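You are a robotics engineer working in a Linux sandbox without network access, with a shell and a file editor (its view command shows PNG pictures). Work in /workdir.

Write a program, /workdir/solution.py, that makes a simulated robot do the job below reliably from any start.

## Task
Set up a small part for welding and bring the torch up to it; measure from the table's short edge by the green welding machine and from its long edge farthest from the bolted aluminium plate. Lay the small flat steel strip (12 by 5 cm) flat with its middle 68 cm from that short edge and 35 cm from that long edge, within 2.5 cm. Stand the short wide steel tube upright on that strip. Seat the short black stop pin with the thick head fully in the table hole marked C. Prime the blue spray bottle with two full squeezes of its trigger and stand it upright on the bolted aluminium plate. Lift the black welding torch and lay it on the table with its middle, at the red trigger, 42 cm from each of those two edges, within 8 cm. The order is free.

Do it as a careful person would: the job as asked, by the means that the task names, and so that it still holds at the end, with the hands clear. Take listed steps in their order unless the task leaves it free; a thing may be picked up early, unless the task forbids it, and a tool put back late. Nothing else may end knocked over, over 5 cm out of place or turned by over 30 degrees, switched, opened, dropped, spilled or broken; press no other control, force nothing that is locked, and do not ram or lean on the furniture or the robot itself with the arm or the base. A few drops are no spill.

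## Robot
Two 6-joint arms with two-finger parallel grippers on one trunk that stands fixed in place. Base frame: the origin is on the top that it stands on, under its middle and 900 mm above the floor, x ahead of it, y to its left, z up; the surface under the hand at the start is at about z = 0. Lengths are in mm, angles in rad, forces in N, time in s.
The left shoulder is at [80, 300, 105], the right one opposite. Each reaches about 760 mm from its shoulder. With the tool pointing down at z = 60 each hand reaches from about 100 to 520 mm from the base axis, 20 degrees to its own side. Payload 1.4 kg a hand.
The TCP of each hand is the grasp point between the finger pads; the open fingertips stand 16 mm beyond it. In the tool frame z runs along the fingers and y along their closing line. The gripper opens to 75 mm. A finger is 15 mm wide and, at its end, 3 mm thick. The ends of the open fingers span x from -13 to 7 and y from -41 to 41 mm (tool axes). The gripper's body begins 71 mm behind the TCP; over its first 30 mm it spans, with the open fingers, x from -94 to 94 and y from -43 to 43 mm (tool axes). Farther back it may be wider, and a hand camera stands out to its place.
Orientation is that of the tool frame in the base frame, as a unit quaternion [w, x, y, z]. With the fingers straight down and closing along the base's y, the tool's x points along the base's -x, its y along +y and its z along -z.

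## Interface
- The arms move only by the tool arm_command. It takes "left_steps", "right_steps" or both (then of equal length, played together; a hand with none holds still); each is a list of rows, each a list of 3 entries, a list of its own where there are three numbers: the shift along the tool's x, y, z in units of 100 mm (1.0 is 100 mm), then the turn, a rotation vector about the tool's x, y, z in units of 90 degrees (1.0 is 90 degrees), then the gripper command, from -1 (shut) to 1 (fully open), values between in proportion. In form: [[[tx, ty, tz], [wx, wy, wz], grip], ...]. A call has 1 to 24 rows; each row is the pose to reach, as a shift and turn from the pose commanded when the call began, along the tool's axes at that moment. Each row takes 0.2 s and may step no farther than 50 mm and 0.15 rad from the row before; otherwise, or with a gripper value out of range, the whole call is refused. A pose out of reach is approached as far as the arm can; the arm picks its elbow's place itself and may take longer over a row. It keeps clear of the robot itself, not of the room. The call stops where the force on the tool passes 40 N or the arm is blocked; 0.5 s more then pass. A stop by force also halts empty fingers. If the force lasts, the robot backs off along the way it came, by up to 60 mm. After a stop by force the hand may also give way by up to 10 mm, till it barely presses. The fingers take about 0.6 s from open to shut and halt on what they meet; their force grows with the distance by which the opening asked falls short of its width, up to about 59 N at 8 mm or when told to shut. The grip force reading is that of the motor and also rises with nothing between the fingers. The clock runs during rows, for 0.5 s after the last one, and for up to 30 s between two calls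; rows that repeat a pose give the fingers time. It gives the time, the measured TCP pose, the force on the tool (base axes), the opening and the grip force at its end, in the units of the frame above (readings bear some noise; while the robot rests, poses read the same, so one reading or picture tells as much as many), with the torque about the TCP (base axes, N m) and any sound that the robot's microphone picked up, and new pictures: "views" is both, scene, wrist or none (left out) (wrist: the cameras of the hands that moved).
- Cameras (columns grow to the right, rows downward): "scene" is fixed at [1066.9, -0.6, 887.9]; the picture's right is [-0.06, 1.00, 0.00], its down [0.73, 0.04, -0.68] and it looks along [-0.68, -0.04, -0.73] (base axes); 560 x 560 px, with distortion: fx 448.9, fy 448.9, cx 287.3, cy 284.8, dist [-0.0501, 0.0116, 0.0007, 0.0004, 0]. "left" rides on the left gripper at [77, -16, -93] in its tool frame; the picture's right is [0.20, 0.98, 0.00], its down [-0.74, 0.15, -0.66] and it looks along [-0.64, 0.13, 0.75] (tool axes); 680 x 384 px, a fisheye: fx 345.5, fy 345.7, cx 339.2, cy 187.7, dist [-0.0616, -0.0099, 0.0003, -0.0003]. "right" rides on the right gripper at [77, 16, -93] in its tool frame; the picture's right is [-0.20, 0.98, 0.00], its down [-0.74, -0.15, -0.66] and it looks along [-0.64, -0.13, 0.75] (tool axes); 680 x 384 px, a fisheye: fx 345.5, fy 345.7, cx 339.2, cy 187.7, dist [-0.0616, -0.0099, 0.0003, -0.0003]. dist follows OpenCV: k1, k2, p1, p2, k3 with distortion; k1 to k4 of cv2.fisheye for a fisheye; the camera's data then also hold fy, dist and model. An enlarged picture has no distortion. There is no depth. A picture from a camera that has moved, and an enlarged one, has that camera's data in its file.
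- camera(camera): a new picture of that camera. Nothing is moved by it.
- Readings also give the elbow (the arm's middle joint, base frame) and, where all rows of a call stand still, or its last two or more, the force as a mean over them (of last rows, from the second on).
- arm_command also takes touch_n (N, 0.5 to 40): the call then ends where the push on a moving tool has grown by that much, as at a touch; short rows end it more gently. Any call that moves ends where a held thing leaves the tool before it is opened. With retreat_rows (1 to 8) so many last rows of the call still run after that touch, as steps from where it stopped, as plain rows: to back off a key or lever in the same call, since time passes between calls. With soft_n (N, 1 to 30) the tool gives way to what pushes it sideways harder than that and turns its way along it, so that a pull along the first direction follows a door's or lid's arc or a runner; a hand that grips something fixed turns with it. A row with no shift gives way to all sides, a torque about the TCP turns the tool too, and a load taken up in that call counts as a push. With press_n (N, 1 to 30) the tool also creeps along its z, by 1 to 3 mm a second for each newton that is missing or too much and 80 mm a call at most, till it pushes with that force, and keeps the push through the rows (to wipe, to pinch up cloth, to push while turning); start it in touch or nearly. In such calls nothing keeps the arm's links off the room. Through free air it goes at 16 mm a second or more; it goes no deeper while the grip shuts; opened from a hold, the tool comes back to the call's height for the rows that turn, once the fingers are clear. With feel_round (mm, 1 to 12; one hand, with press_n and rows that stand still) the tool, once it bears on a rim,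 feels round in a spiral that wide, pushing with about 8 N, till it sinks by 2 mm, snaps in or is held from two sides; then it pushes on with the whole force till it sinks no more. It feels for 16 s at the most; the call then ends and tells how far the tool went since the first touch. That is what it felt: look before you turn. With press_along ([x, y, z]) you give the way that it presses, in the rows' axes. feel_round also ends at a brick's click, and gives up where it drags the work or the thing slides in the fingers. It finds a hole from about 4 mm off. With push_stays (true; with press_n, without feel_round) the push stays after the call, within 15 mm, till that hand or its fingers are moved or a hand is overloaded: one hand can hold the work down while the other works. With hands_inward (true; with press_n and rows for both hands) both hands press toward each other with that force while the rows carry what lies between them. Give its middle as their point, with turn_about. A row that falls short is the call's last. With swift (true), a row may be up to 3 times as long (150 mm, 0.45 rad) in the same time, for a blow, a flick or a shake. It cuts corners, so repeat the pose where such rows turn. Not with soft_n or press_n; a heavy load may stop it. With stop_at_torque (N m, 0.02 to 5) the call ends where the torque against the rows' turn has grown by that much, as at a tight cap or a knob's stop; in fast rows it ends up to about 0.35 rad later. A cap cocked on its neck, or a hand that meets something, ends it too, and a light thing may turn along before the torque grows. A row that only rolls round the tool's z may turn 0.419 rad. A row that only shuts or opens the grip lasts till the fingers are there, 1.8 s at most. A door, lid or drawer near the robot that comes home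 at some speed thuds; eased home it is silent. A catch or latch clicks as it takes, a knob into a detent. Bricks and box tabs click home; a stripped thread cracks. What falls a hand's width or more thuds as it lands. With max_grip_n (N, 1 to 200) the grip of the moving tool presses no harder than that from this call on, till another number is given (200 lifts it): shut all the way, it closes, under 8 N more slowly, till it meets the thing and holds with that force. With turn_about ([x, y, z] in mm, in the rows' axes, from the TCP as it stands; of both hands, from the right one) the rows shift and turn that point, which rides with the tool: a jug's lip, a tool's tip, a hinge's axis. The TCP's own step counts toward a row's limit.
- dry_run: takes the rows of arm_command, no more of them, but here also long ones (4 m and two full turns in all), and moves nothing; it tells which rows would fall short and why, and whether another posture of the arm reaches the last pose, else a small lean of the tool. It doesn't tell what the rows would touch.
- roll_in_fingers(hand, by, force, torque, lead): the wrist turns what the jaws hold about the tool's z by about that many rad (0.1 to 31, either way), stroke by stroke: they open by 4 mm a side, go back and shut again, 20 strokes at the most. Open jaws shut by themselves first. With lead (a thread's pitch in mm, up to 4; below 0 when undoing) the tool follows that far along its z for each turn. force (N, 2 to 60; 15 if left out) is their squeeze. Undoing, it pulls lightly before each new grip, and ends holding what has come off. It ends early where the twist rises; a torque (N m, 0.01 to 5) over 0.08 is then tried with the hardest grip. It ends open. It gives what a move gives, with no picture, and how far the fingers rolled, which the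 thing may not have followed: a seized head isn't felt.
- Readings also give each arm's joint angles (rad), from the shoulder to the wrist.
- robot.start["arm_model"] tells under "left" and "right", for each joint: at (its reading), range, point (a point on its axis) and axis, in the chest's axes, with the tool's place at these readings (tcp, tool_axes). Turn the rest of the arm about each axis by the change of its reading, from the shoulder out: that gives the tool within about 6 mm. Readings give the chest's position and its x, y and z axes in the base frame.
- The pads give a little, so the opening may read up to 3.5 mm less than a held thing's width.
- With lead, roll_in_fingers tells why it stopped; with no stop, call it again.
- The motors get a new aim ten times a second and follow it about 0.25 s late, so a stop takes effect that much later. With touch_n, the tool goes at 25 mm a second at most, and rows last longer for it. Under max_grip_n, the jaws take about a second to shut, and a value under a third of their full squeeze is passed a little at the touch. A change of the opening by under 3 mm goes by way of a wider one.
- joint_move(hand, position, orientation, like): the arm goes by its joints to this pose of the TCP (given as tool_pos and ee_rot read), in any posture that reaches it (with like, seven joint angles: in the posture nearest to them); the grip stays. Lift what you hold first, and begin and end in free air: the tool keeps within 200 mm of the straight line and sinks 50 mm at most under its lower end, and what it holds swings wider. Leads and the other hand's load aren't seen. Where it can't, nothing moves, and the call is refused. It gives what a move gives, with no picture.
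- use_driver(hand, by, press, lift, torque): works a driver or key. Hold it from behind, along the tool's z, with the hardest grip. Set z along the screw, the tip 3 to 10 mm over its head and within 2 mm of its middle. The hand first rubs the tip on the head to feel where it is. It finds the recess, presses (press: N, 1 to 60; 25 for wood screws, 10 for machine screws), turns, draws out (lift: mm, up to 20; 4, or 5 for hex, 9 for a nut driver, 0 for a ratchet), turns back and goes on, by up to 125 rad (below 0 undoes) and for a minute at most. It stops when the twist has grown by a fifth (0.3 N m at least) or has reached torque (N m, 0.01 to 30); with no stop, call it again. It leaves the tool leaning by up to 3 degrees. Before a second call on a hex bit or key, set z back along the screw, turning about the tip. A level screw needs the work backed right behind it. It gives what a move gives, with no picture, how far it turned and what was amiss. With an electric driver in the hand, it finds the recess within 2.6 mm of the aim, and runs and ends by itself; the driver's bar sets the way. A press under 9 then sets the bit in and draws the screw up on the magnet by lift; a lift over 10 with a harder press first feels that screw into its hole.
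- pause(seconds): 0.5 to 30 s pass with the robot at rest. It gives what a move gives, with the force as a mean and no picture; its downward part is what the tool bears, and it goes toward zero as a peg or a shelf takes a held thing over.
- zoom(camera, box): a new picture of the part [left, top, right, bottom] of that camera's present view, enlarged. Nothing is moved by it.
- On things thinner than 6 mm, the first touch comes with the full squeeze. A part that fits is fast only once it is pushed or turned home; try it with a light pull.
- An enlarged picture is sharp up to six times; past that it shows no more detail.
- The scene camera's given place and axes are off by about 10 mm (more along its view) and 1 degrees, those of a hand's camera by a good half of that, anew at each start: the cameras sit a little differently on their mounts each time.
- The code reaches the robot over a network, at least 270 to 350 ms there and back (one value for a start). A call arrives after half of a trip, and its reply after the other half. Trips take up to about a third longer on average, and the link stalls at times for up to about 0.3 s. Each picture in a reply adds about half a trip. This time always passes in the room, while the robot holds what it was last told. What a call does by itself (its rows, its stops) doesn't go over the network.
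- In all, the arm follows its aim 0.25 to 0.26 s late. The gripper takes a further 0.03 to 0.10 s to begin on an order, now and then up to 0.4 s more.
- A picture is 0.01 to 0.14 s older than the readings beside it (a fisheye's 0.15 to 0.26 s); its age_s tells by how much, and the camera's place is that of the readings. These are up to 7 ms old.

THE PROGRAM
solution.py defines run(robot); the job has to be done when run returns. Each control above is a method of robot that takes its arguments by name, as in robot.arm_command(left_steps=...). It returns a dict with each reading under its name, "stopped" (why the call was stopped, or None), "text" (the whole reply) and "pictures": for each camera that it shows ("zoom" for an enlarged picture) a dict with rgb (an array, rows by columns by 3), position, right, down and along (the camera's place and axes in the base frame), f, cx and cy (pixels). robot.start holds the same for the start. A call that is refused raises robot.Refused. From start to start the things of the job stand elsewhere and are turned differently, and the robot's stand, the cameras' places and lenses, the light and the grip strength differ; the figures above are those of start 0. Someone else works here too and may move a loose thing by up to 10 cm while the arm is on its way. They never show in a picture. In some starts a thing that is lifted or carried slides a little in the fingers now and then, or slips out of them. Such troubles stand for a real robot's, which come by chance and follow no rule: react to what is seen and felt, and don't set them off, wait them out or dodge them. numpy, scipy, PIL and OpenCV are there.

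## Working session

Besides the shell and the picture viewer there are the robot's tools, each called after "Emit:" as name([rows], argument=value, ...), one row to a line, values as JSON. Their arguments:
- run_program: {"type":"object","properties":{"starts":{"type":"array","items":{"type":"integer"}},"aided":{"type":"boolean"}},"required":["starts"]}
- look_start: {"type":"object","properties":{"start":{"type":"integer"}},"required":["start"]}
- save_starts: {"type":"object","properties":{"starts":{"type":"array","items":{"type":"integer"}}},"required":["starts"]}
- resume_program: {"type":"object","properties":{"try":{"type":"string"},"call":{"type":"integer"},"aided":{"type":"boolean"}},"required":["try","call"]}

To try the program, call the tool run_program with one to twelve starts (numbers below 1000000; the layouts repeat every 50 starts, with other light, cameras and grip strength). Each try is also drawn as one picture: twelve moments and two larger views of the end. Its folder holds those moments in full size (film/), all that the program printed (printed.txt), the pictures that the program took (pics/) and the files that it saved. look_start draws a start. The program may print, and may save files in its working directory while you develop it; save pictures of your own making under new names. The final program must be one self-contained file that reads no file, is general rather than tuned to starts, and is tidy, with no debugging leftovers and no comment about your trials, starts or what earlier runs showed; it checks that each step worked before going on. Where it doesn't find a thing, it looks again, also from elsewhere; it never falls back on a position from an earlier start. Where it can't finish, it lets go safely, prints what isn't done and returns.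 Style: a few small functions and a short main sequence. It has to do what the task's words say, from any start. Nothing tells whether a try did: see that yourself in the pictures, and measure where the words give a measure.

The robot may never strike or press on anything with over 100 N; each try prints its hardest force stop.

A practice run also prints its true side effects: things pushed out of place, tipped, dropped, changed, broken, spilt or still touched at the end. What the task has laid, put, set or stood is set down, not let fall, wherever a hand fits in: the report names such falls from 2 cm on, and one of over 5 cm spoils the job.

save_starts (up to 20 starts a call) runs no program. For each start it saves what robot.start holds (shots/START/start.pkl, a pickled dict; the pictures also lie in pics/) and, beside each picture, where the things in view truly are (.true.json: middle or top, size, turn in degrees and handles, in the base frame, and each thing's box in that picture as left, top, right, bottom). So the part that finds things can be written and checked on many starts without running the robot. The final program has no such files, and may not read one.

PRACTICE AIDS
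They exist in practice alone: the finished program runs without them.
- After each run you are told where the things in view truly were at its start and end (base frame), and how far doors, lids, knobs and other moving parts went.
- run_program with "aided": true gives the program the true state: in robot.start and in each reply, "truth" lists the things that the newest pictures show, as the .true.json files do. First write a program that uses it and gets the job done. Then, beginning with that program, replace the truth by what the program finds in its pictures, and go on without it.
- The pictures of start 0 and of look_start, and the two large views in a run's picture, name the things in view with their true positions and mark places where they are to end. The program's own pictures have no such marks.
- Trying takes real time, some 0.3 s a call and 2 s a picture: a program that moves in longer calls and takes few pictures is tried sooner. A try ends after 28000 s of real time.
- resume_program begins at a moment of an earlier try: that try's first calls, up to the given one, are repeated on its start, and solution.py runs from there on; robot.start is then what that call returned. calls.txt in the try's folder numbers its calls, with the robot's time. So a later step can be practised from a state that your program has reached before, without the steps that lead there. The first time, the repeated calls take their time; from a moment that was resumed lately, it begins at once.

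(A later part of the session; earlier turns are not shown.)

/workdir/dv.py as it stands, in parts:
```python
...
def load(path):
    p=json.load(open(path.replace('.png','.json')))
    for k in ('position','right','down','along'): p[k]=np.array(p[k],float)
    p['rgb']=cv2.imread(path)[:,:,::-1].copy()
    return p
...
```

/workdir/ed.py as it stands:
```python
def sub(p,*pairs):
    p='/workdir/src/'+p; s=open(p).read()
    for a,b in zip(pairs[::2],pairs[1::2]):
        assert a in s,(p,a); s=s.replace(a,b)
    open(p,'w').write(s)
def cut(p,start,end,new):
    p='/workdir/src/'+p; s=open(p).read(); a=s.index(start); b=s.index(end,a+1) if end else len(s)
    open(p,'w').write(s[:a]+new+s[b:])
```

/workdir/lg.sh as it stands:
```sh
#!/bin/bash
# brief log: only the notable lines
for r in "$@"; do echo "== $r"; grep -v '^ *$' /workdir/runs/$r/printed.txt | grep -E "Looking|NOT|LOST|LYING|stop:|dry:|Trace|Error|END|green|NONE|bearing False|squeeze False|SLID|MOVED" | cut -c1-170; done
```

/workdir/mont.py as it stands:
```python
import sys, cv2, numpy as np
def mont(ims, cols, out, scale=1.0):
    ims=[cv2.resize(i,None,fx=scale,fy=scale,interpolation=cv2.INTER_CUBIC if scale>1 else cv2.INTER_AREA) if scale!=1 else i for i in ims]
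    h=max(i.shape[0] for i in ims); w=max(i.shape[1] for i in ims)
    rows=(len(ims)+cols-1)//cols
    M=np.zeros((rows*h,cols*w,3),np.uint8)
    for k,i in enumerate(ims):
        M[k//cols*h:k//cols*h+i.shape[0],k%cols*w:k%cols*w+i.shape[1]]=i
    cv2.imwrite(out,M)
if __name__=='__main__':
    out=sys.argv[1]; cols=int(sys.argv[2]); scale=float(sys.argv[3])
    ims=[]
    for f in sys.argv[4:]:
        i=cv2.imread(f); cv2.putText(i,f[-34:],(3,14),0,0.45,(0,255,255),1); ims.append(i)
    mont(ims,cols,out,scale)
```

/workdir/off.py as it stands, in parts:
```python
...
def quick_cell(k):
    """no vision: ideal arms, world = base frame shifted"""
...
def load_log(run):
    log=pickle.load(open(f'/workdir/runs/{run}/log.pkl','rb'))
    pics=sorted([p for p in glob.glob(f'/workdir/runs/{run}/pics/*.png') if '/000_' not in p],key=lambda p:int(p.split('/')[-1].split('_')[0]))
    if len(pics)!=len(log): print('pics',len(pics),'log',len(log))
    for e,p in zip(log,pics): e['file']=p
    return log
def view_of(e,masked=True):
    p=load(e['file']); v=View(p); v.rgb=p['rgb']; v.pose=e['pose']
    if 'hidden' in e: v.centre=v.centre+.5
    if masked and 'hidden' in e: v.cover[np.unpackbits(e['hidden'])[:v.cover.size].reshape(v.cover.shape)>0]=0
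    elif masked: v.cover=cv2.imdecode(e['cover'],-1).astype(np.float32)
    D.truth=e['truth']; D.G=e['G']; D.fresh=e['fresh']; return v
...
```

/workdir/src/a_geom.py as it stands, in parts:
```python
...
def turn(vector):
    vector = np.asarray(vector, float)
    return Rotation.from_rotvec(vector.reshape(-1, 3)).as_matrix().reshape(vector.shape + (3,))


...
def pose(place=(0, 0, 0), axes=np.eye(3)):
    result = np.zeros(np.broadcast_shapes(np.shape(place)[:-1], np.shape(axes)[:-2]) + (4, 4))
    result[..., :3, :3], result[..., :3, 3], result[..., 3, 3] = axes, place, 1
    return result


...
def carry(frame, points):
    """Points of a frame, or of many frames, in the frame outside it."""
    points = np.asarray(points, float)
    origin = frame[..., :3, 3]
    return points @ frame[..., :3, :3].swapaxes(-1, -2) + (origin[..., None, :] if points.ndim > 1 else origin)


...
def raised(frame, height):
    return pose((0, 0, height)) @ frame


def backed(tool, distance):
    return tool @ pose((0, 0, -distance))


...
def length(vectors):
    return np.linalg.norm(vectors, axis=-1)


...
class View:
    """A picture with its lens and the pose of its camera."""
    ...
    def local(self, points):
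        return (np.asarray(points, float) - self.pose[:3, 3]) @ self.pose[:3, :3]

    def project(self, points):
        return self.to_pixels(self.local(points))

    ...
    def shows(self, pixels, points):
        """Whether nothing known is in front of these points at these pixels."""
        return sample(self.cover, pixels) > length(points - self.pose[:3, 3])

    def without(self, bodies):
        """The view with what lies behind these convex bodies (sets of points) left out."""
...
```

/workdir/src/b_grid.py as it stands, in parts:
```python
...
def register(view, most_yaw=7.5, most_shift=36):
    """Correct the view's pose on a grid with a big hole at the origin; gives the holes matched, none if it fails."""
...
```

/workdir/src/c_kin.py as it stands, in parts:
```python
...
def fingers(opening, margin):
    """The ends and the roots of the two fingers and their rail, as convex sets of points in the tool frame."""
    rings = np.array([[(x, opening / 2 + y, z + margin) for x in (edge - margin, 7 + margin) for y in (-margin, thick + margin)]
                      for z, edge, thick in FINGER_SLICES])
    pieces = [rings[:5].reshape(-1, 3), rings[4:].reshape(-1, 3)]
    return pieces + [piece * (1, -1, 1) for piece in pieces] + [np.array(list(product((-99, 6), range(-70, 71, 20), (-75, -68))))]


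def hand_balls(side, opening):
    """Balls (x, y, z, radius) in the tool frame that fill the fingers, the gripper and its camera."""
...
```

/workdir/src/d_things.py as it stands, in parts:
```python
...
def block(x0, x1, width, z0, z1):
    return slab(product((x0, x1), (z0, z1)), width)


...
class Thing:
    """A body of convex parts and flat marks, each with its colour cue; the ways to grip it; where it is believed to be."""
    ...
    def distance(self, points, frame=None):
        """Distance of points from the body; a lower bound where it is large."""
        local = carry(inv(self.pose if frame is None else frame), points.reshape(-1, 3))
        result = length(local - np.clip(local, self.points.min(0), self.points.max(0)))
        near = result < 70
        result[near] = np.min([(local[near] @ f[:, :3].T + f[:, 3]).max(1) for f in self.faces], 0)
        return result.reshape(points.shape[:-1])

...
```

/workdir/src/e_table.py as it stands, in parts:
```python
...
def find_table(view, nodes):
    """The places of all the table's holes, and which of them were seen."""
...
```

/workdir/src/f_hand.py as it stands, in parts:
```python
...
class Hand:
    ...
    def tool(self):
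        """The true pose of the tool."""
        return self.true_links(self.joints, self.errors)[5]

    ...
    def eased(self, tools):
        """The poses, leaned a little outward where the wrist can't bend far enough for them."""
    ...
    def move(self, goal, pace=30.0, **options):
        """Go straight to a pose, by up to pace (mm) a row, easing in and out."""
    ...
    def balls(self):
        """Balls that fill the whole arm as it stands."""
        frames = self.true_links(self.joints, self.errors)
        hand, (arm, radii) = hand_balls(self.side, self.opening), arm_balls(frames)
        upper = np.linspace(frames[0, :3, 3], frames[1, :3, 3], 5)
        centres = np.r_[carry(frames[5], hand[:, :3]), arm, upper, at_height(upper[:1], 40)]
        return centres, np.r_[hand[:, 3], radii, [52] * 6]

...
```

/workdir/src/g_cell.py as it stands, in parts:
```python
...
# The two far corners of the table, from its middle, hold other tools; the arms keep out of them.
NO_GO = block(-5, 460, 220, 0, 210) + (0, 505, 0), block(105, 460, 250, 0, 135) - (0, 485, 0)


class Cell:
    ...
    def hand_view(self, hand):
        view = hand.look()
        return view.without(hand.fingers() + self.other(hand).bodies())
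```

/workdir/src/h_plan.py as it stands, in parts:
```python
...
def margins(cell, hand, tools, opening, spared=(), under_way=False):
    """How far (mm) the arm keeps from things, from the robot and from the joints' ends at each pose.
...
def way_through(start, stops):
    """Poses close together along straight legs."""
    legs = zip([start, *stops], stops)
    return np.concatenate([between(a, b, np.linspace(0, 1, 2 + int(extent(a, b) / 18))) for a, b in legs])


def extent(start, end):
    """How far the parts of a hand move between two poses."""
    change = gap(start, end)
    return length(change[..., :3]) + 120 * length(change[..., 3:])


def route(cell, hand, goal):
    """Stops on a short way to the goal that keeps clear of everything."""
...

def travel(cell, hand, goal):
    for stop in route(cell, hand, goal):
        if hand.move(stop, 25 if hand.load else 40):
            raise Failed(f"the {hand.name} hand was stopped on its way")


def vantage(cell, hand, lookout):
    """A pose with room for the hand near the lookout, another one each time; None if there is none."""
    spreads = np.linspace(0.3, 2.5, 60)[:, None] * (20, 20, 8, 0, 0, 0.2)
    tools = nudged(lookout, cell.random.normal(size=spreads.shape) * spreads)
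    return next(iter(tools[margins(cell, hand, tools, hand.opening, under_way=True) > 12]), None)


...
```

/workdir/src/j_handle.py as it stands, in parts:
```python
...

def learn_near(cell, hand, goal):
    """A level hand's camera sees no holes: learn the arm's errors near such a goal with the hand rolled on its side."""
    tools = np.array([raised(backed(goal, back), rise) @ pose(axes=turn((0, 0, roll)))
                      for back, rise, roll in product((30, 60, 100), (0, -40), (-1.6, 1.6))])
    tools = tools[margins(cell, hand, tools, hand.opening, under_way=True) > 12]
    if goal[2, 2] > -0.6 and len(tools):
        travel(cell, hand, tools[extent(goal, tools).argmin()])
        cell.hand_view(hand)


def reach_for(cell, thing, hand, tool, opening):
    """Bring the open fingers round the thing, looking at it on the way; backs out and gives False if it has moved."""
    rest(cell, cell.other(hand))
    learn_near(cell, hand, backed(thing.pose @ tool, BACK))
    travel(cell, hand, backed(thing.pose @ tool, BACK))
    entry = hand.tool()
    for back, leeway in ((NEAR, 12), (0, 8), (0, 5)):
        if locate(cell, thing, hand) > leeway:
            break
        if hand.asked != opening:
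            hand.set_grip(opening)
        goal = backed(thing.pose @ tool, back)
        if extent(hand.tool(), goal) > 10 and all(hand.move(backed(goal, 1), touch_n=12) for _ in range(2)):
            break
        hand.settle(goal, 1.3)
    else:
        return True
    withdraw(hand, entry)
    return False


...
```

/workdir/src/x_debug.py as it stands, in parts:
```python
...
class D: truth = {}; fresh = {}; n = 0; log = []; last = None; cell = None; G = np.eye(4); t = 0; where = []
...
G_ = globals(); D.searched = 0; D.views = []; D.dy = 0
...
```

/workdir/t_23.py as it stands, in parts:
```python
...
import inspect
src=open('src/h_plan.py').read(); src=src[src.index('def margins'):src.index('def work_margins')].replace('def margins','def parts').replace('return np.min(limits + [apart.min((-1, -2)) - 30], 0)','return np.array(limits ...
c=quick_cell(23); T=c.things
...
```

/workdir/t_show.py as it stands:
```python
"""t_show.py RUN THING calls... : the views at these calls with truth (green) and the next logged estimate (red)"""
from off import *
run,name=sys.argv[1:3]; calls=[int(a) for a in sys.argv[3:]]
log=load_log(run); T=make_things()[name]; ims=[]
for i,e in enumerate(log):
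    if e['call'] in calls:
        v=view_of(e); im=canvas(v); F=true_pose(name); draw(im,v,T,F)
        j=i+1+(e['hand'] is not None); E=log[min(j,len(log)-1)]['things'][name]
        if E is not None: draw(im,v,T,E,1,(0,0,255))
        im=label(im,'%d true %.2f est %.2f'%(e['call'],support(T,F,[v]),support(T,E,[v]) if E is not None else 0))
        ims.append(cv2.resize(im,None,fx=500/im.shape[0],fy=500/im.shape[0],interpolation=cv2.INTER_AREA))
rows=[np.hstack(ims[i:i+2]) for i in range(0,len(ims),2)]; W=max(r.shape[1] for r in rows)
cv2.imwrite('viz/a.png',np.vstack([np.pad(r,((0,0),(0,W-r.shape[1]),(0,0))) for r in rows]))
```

View /workdir/viz/a.png

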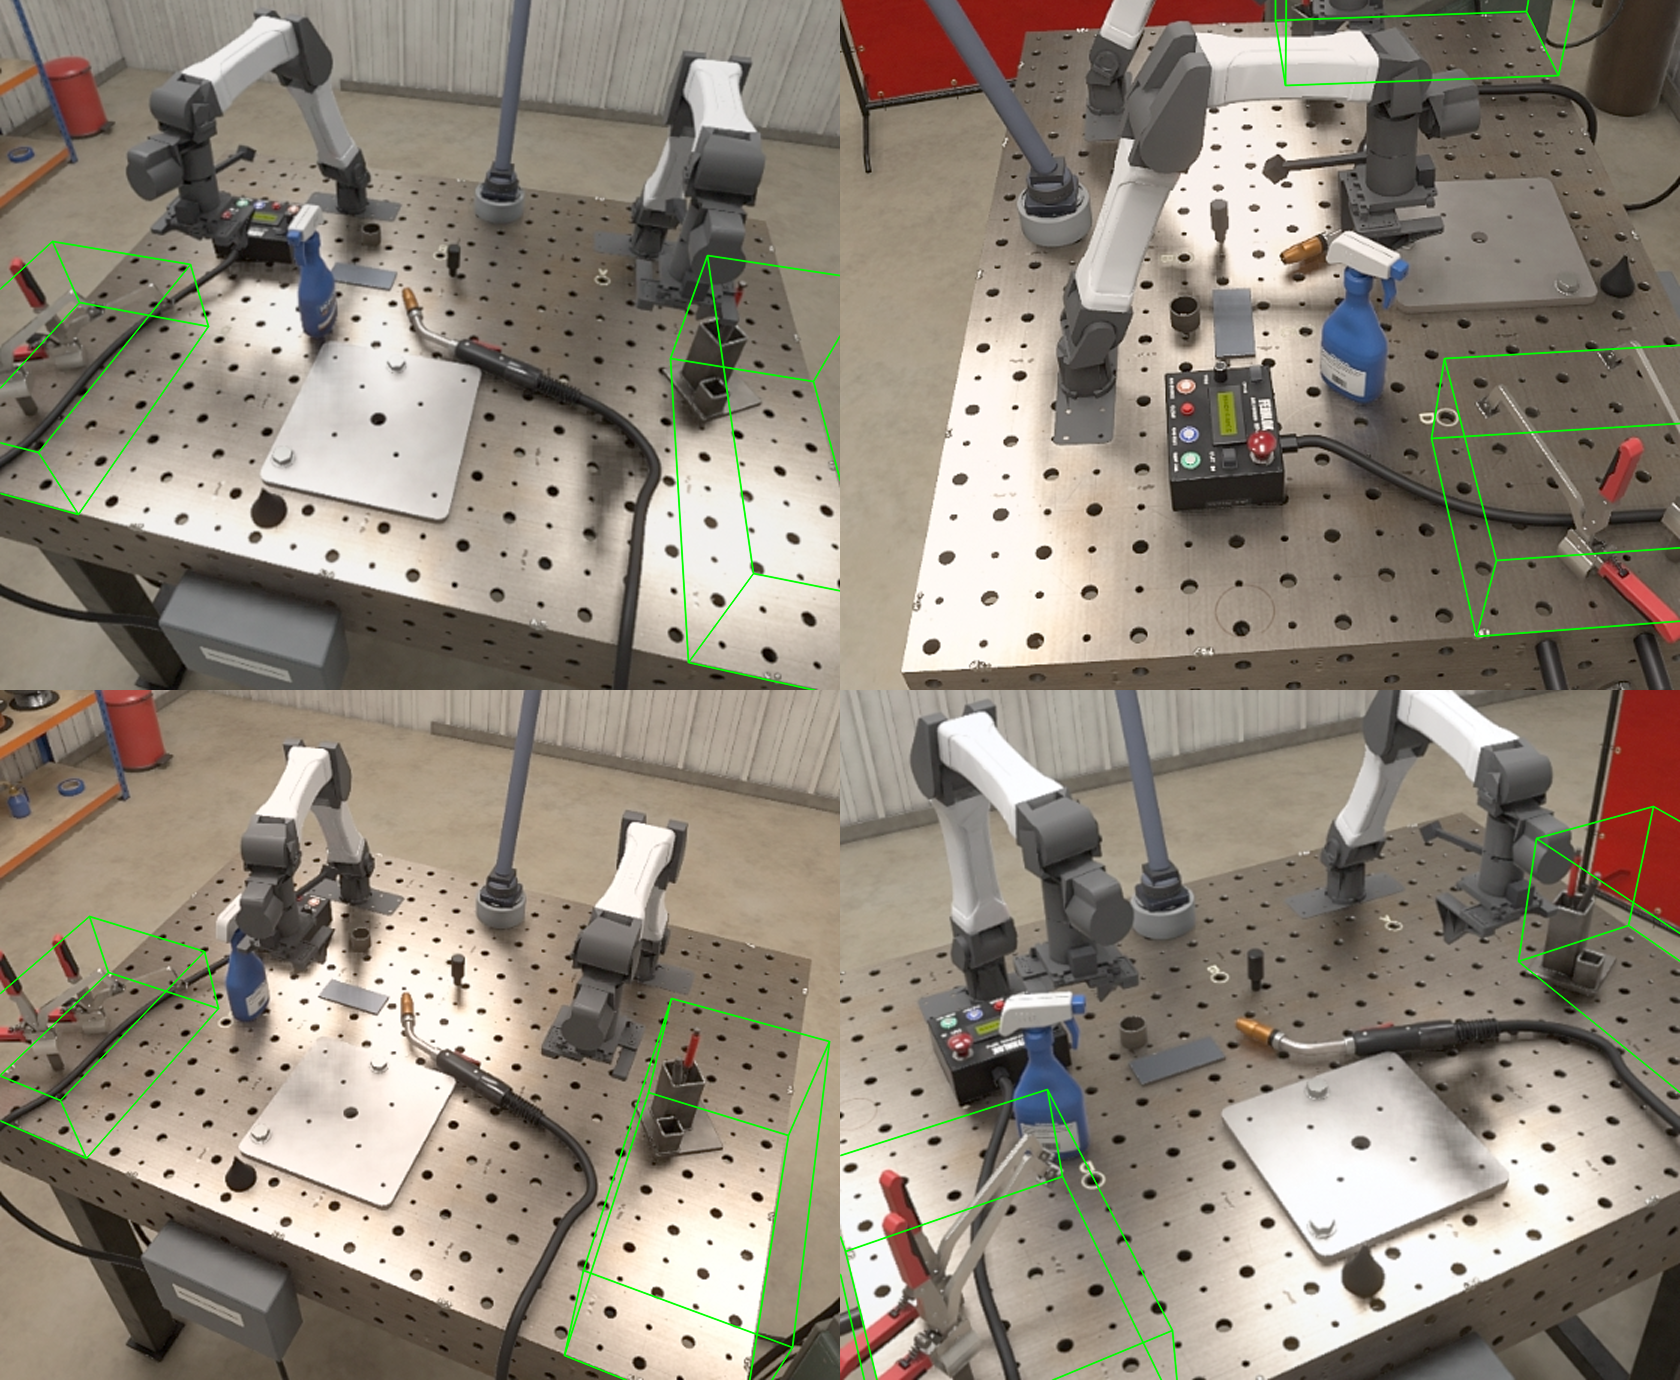

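```bash
cd /workdir && python3 - <<'EOF'
from ed import *
sub('g_cell.py','''NO_GO = block(-5, 460, 220, 0, 210) + (0, 505, 0), block(105, 460, 250, 0, 135) - (0, 485, 0)
''','''NO_GO = [block(-5, 460, 220, 0, 210) + (0, 505, 0),
         block(105, 460, 250, 0, 135) - (0, 485, 0), block(160, 460, 140, 0, 260) - (0, 540, 0)]
''')
cut('j_handle.py','def learn_near','def reach_for','''def holes_in_view(cell, hand, tool):
    """How many open holes the hand's camera would have near it in its picture from this pose."""
    lens, holes = copy(hand.open_views[0]), cell.holes[cell.seen]
    lens.pose = tool @ hand.mount
    lens = lens.without([carry(tool, finger) for finger in fingers(hand.opening, 1.5)])
    return np.sum(lens.shows(lens.project(holes), holes) & (length(lens.local(holes)) < 3 * lens.pose[2, 3]))


def learn_near(cell, hand, goal):
    """A level hand's camera sees no holes: learn the arm's errors near such a goal with the hand rolled on its side."""
    tools = np.array([raised(backed(goal, back), rise) @ pose(axes=turn((0, 0, roll)))
                      for back, rise, roll in product((30, 60, 100), (0, -40), (-1.75, -1.5, 1.5, 1.75))])
    tools = tools[margins(cell, hand, tools, hand.opening, under_way=True) > 12]
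    if goal[2, 2] > -0.6 and len(tools):
        travel(cell, hand, min(tools, key=lambda tool: extent(goal, tool) - 8 * min(holes_in_view(cell, hand, tool), 35)))
        cell.hand_view(hand)


''')
EOF
cat > t_x.py <<'EOF'
from off import *
for run in ('019_start0','019_start5','020_start1','020_start2','020_start3','020_start4','020_start6','020_start7'):
    log=load_log(run); c=quick_cell(int(run[9:])); G=log[0]['G']
    sc=View(load(f'runs/{run}/pics/000_scene.png')); nodes=register(sc,most_shift=60); c.holes,c.seen=find_table(sc,nodes); out=[]
    for e in [e for e in log if 'learn_near' in e['where']][:4]:
        h=[k for k in c.hands if k.name==e['hand']][0]; v=view_of(e,False); h.open_views=[v]; T=e['hands'][h.name]['tool']; h.mount=inv(T)@e['pose']
        out.append((h.name[0],e['reg'],len(register(view_of(e,False),3,20)),int(holes_in_view(c,h,T)),int(holes_in_view(c,h,T@pose(axes=turn((0,0,np.pi)))))))
    print(run,c.seen.sum(),out)
EOF
python3 t_x.py; cat t_plan.py
```

```text
019_start0 251 []
019_start5 253 []
020_start1 262 [('r', True, 40, 53, 20), ('r', False, 0, 25, 8)]
020_start2 255 [('r', True, 35, 42, 56), ('l', False, 0, 18, 7)]
020_start3 208 [('r', True, 29, 45, 33), ('r', True, 33, 39, 30), ('l', False, 0, 16, 15)]
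020_start4 214 [('r', True, 38, 33, 47), ('r', True, 10, 24, 7), ('r', False, 0, 10, 18), ('r', True, 9, 26, 7)]
020_start6 245 [('r', True, 34, 50, 48), ('r', True, 11, 23, 22)]
020_start7 260 [('r', True, 54, 67, 35), ('l', True, 10, 26, 13)]
from off import *
G_["P"]=lambda *a:None; Hand.reaches=lambda *a:True
for k in [int(a) for a in sys.argv[1:]] or range(30):
    c=quick_cell(k); T=c.things; c.random=np.random.default_rng(0); c.welder_side=1; c.hole_c=np.array([331.8,-187.4+D.dy,0]); c.holes=grid_points(np.array([-74.6,574.6+D.dy-23*PITCH]),TABLE_HOLES)
    out=[]; t0=time.time()
    def goto(c,h,g):
        w=route(c,h,g); out.append('r%d'%len(w) if len(w)>1 else ''); put(h,g)
    G_['travel']=goto
    def rest_(c,*hs):
        for h in hs or c.hands: goto(c,h,h.lookouts[-1])
    def mv(c,th,ends,lower=None):
        for _ in range(3):
            ch=choose_grip(c,th,ends)
            if ch: break
            out.append('ROOM('); make_room(c,th,ends); out.append(')')
        h,g,tool=ch; m=end_worths(c,h,th,tool,g.opening,ends); e=ends[m.argmax()]
        out.append('%s %s%d m%.0f w%.0f'%(th.name,h.name[0],g.opening,work_margins(c,h,(th.pose@g.skew@tool)[None],g.opening)[0],m.max()))
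        goto(c,h,backed(th.pose@g.skew@tool,BACK)); put(h,raised(th.pose@tool,LIFT)); h.load,h.hold,o=th,inv(tool),h.opening; h.opening=g.width
        goto(c,h,raised(e,HOVER-min(e[2,3],0))@tool); h.load=None; h.opening=o; th.pose=e; put(h,backed(e@tool,BACK)); rest_(c)
    G_['move_thing']=mv; G_['pick_up']=mv; G_['lift']=G_['put_down']=lambda *a:None
    try:
        rest_(c)
        for s in STEPS:
            if s.work is prime_bottle:
                m,h,tool=best_squeeze(c,T['bottle'].pose); out.append('sq%s%.0f'%(h.name[0],m))
            else: s.work(c,T[s.thing])
    except Failed as e: out.append('FAILED '+str(e))
    print(k,'%.0fs'%(time.time()-t0),' '.join(o for o in out if o),flush=True)
```

```bash
cd /workdir && python3 - <<'EOF'
from ed import *
sub('j_handle.py','product((30, 60, 100), (0, -40), (-1.75','product((30, 70, 120), (40, 0, -40), (-1.75')
EOF
export OMP_NUM_THREADS=1; python3 t_plan.py $(seq 0 14) > /tmp/a.txt 2>&1 & python3 t_plan.py $(seq 15 29) > /tmp/b.txt 2>&1; wait; cat /tmp/a.txt /tmp/b.txt | cut -c1-190
```

```text
0 15s r2 bottle r75 m14 w17 sql20 strip r70 m10 w10 r2 tube r64 m13 w6 r2 pin r56 m16 w18 r2 torch l70 m17 w18 r2 r2 r2
1 15s r2 r3 bottle r75 m20 w17 sqr18 strip r70 m10 w10 r2 tube r64 m13 w6 pin r56 m16 w18 r2 torch l70 m17 w18 r2 r2 r2
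2 14s r3 bottle r75 m20 w17 sql19 strip r70 m10 w10 r2 tube r64 m13 w6 pin r56 m16 w18 r2 torch l70 m17 w18 r2 r2 r2
3 14s bottle r75 m19 w16 sql20 strip r70 m10 w10 r2 tube r64 m13 w6 r2 pin r56 m16 w18 r2 torch l70 m17 w18 r2
4 18s r3 r3 bottle r75 m20 w16 sqr18 strip r70 m10 w9 r2 tube r64 m13 w6 pin r56 m16 w18 r2 torch l70 m17 w18 r2 r2 r2
5 20s r2 r3 bottle l75 m18 w16 r2 sqr20 strip r70 m10 w2 tube r64 m13 w6 pin r56 m16 w18 r2 torch l70 m17 w18 r2 r2 r2
6 16s r2 bottle r75 m20 w17 sqr19 strip r70 m5 w10 r2 tube r64 m13 w6 r2 pin r56 m16 w18 r2 torch l70 m17 w18 r2 r2 r2
7 16s r3 r3 bottle r75 m10 w14 sql20 strip r70 m10 w10 r2 tube r64 m13 w6 r2 pin r56 m16 w18 r2 torch l70 m17 w18 r2 r2 r2
8 17s r2 r3 bottle r75 m10 w15 r2 sql20 strip r70 m10 w10 r2 tube r64 m13 w6 r2 pin r56 m16 w18 r2 torch l70 m17 w18 r2 r2 r2
9 22s r3 r3 bottle r75 m20 w17 sql20 strip r70 m10 w10 r2 tube r64 m13 w6 pin r56 m16 w18 r2 torch l70 m17 w18 r2 r2 r2
10 18s bottle l75 m20 w17 sqr20 strip r70 m10 w10 r2 tube r64 m13 w6 r2 pin r56 m16 w18 r2 torch l70 m17 w18 r2
11 17s r2 bottle r75 m20 w18 sqr19 strip r70 m10 w10 r2 tube r64 m13 w6 r2 pin r56 m16 w18 r2 torch l70 m17 w18 r2 r2 r2
12 17s r2 bottle r75 m10 w13 r3 sql20 strip r70 m10 w6 r3 tube r64 m13 w6 r2 pin r56 m16 w18 r2 torch l70 m17 w18 r2 r2 r2
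13 18s r2 r2 bottle r75 m10 w15 r2 r2 sql20 strip r70 m5 w10 r2 tube r64 m13 w6 pin r56 m16 w18 r2 torch l70 m17 w18 r2 r2 r2
14 18s r2 r3 bottle r75 m20 w17 sql20 strip r70 m10 w10 r2 tube r64 m13 w6 r2 pin r56 m16 w18 r2 torch l70 m17 w18 r2 r2 r2
15 14s r2 r3 bottle r75 m14 w15 sql20 strip r70 m6 w10 r2 tube r64 m13 w6 pin r56 m16 w18 r2 torch l70 m17 w18 r2 r2 r2
16 14s r2 bottle l48 m6 w17 sql20 strip r70 m10 w10 r2 tube r64 m13 w5 r3 pin r56 m16 w18 r2 torch l70 m17 w18 r2
17 19s r2 bottle r75 m10 w16 r2 sql20 strip l70 m7 w12 r2 r3 r2 tube r64 m13 w6 r2 pin r56 m16 w18 r2 torch l70 m17 w18 r2 r2 r2
18 18s r2 r2 bottle r75 m10 w15 r2 r2 sql20 strip r70 m5 w10 r2 tube r64 m13 w6 pin r56 m16 w18 r2 torch l70 m17 w18 r2 r2 r2
19 17s r2 bottle r75 m20 w18 sql20 strip r70 m10 w10 r2 tube r64 m13 w6 r2 pin r56 m16 w18 r2 torch l70 m17 w18 r2 r2 r2
20 16s r2 bottle r75 m10 w15 r2 sql20 strip r70 m10 w3 r2 r3 tube r64 m13 w6 pin r56 m16 w18 r2 torch l70 m17 w18 r2 r2 r2
21 18s r2 bottle r75 m20 w17 sql20 strip r70 m5 w10 r2 r2 tube r64 m13 w6 r2 pin r56 m16 w18 r2 torch l70 m17 w18 r2
22 17s r2 r3 bottle r75 m10 w16 sql20 strip r70 m10 w10 r2 tube r64 m13 w6 pin r56 m16 w18 r2 torch l70 m17 w18 r2 r2 r2
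23 16s r3 r3 bottle r48 m6 w17 r2 sqr20 strip r70 m10 w10 r2 tube r64 m13 w6 r2 pin r56 m16 w18 r2 torch l70 m17 w18 r2 r2 r2
24 17s bottle l75 m20 w17 sqr20 strip r70 m5 w10 r2 r2 tube r64 m13 w6 r2 pin r56 m16 w18 r2 torch l70 m17 w18 r2
25 19s r2 bottle l48 m6 w17 sql20 strip r70 m4 w10 r2 r2 tube r64 m13 w6 r2 pin r56 m16 w18 r2 torch l70 m17 w18 r2
26 19s r3 r3 bottle r75 m20 w17 sql20 strip r70 m10 w9 r2 tube r64 m13 w6 r2 pin r56 m16 w18 r2 torch l70 m17 w18 r2 r2 r2
27 19s r2 r3 bottle r75 m20 w17 r2 sql20 strip r70 m10 w10 r2 tube r64 m13 w6 r2 pin r56 m16 w18 r2 torch l70 m17 w18 r2 r2 r2
28 16s r2 bottle r75 m10 w15 r3 sql20 strip r70 m10 w2 r3 tube r64 m13 w6 pin r56 m16 w18 r2 torch l70 m17 w18 r2 r2 r2
29 16s r2 bottle r75 m20 w17 sqr19 strip r70 m10 w10 r2 tube r64 m13 w5 r2 pin r56 m16 w18 r2 torch l70 m17 w18 r2 r2 r2
```

```bash
cd /workdir && cat > t_x.py <<'EOF'
from off import *
G_["P"]=lambda *a:None
for k in range(30):
    c=quick_cell(k); h=c.hands[1]
    if D.dy>-1 or h.tool()[1,3]<280: continue
    pl=Thing('p',[(block(365,445,30,100,202)+(0,430+D.dy,0),ANY),(block(355,450,90,0,117)+(0,441+D.dy,0),ANY)]); pl.pose=np.eye(4); out=[]
    for seed in range(5):
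        c.random=np.random.default_rng(seed); g=vantage(c,h,h.lookouts[-1]); w=route(c,h,g); T=h.eased(way_through(h.tool(),w))
        b=hand_balls(1,75); d=(pl.distance(carry(T,b[:,:3]))-b[:,3]).min(-1); out.append((len(w),int(d[0]),int(d.min()),(w[0][:3,3]-h.tool()[:3,3]).round().astype(int).tolist()))
    print(k,out)
EOF
python3 t_x.py
```

```text
2 [(2, 2, 2, [-118, -19, 60]), (2, 2, 2, [-93, -21, 44]), (2, 2, 2, [-156, -75, -19]), (2, 2, 2, [-92, -39, 48]), (2, 2, 2, [-132, -36, 37])]
13 [(2, 3, 3, [-117, -19, 62]), (2, 3, 2, [-128, 5, 59]), (2, 3, 1, [-106, -17, 45]), (2, 3, 3, [-126, -10, 48]), (2, 3, 3, [-132, -36, 39])]
18 [(2, 2, 2, [-118, -19, 64]), (2, 2, 1, [-129, 4, 61]), (2, 2, 1, [-107, -17, 47]), (2, 2, 1, [-101, -30, 61]), (2, 2, 2, [-49, -35, 47])]
```

```bash
cd /workdir && python3 - <<'EOF'
from ed import *
sub('g_cell.py','block(-5, 460, 220, 0, 210)','block(-5, 460, 220, 0, 260)')
sub('h_plan.py','''def travel(cell, hand, goal):
''','''def leave_corner(cell, hand):
    """A hand that stands right beside the other tools first moves straight inward."""
    (centres, radii), inward = hand.balls(), pose((0, -60 * hand.side, 0)) @ hand.tool()
    if (cell.no_go.distance(centres) < radii).any() and margins(cell, hand, inward[None], hand.opening)[0] > 0:
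        hand.move(inward, 15)


def travel(cell, hand, goal):
    leave_corner(cell, hand)
''')
EOF
./build.sh src/x_debug.py src/y_run.py && echo ok
```

```text
ok
```

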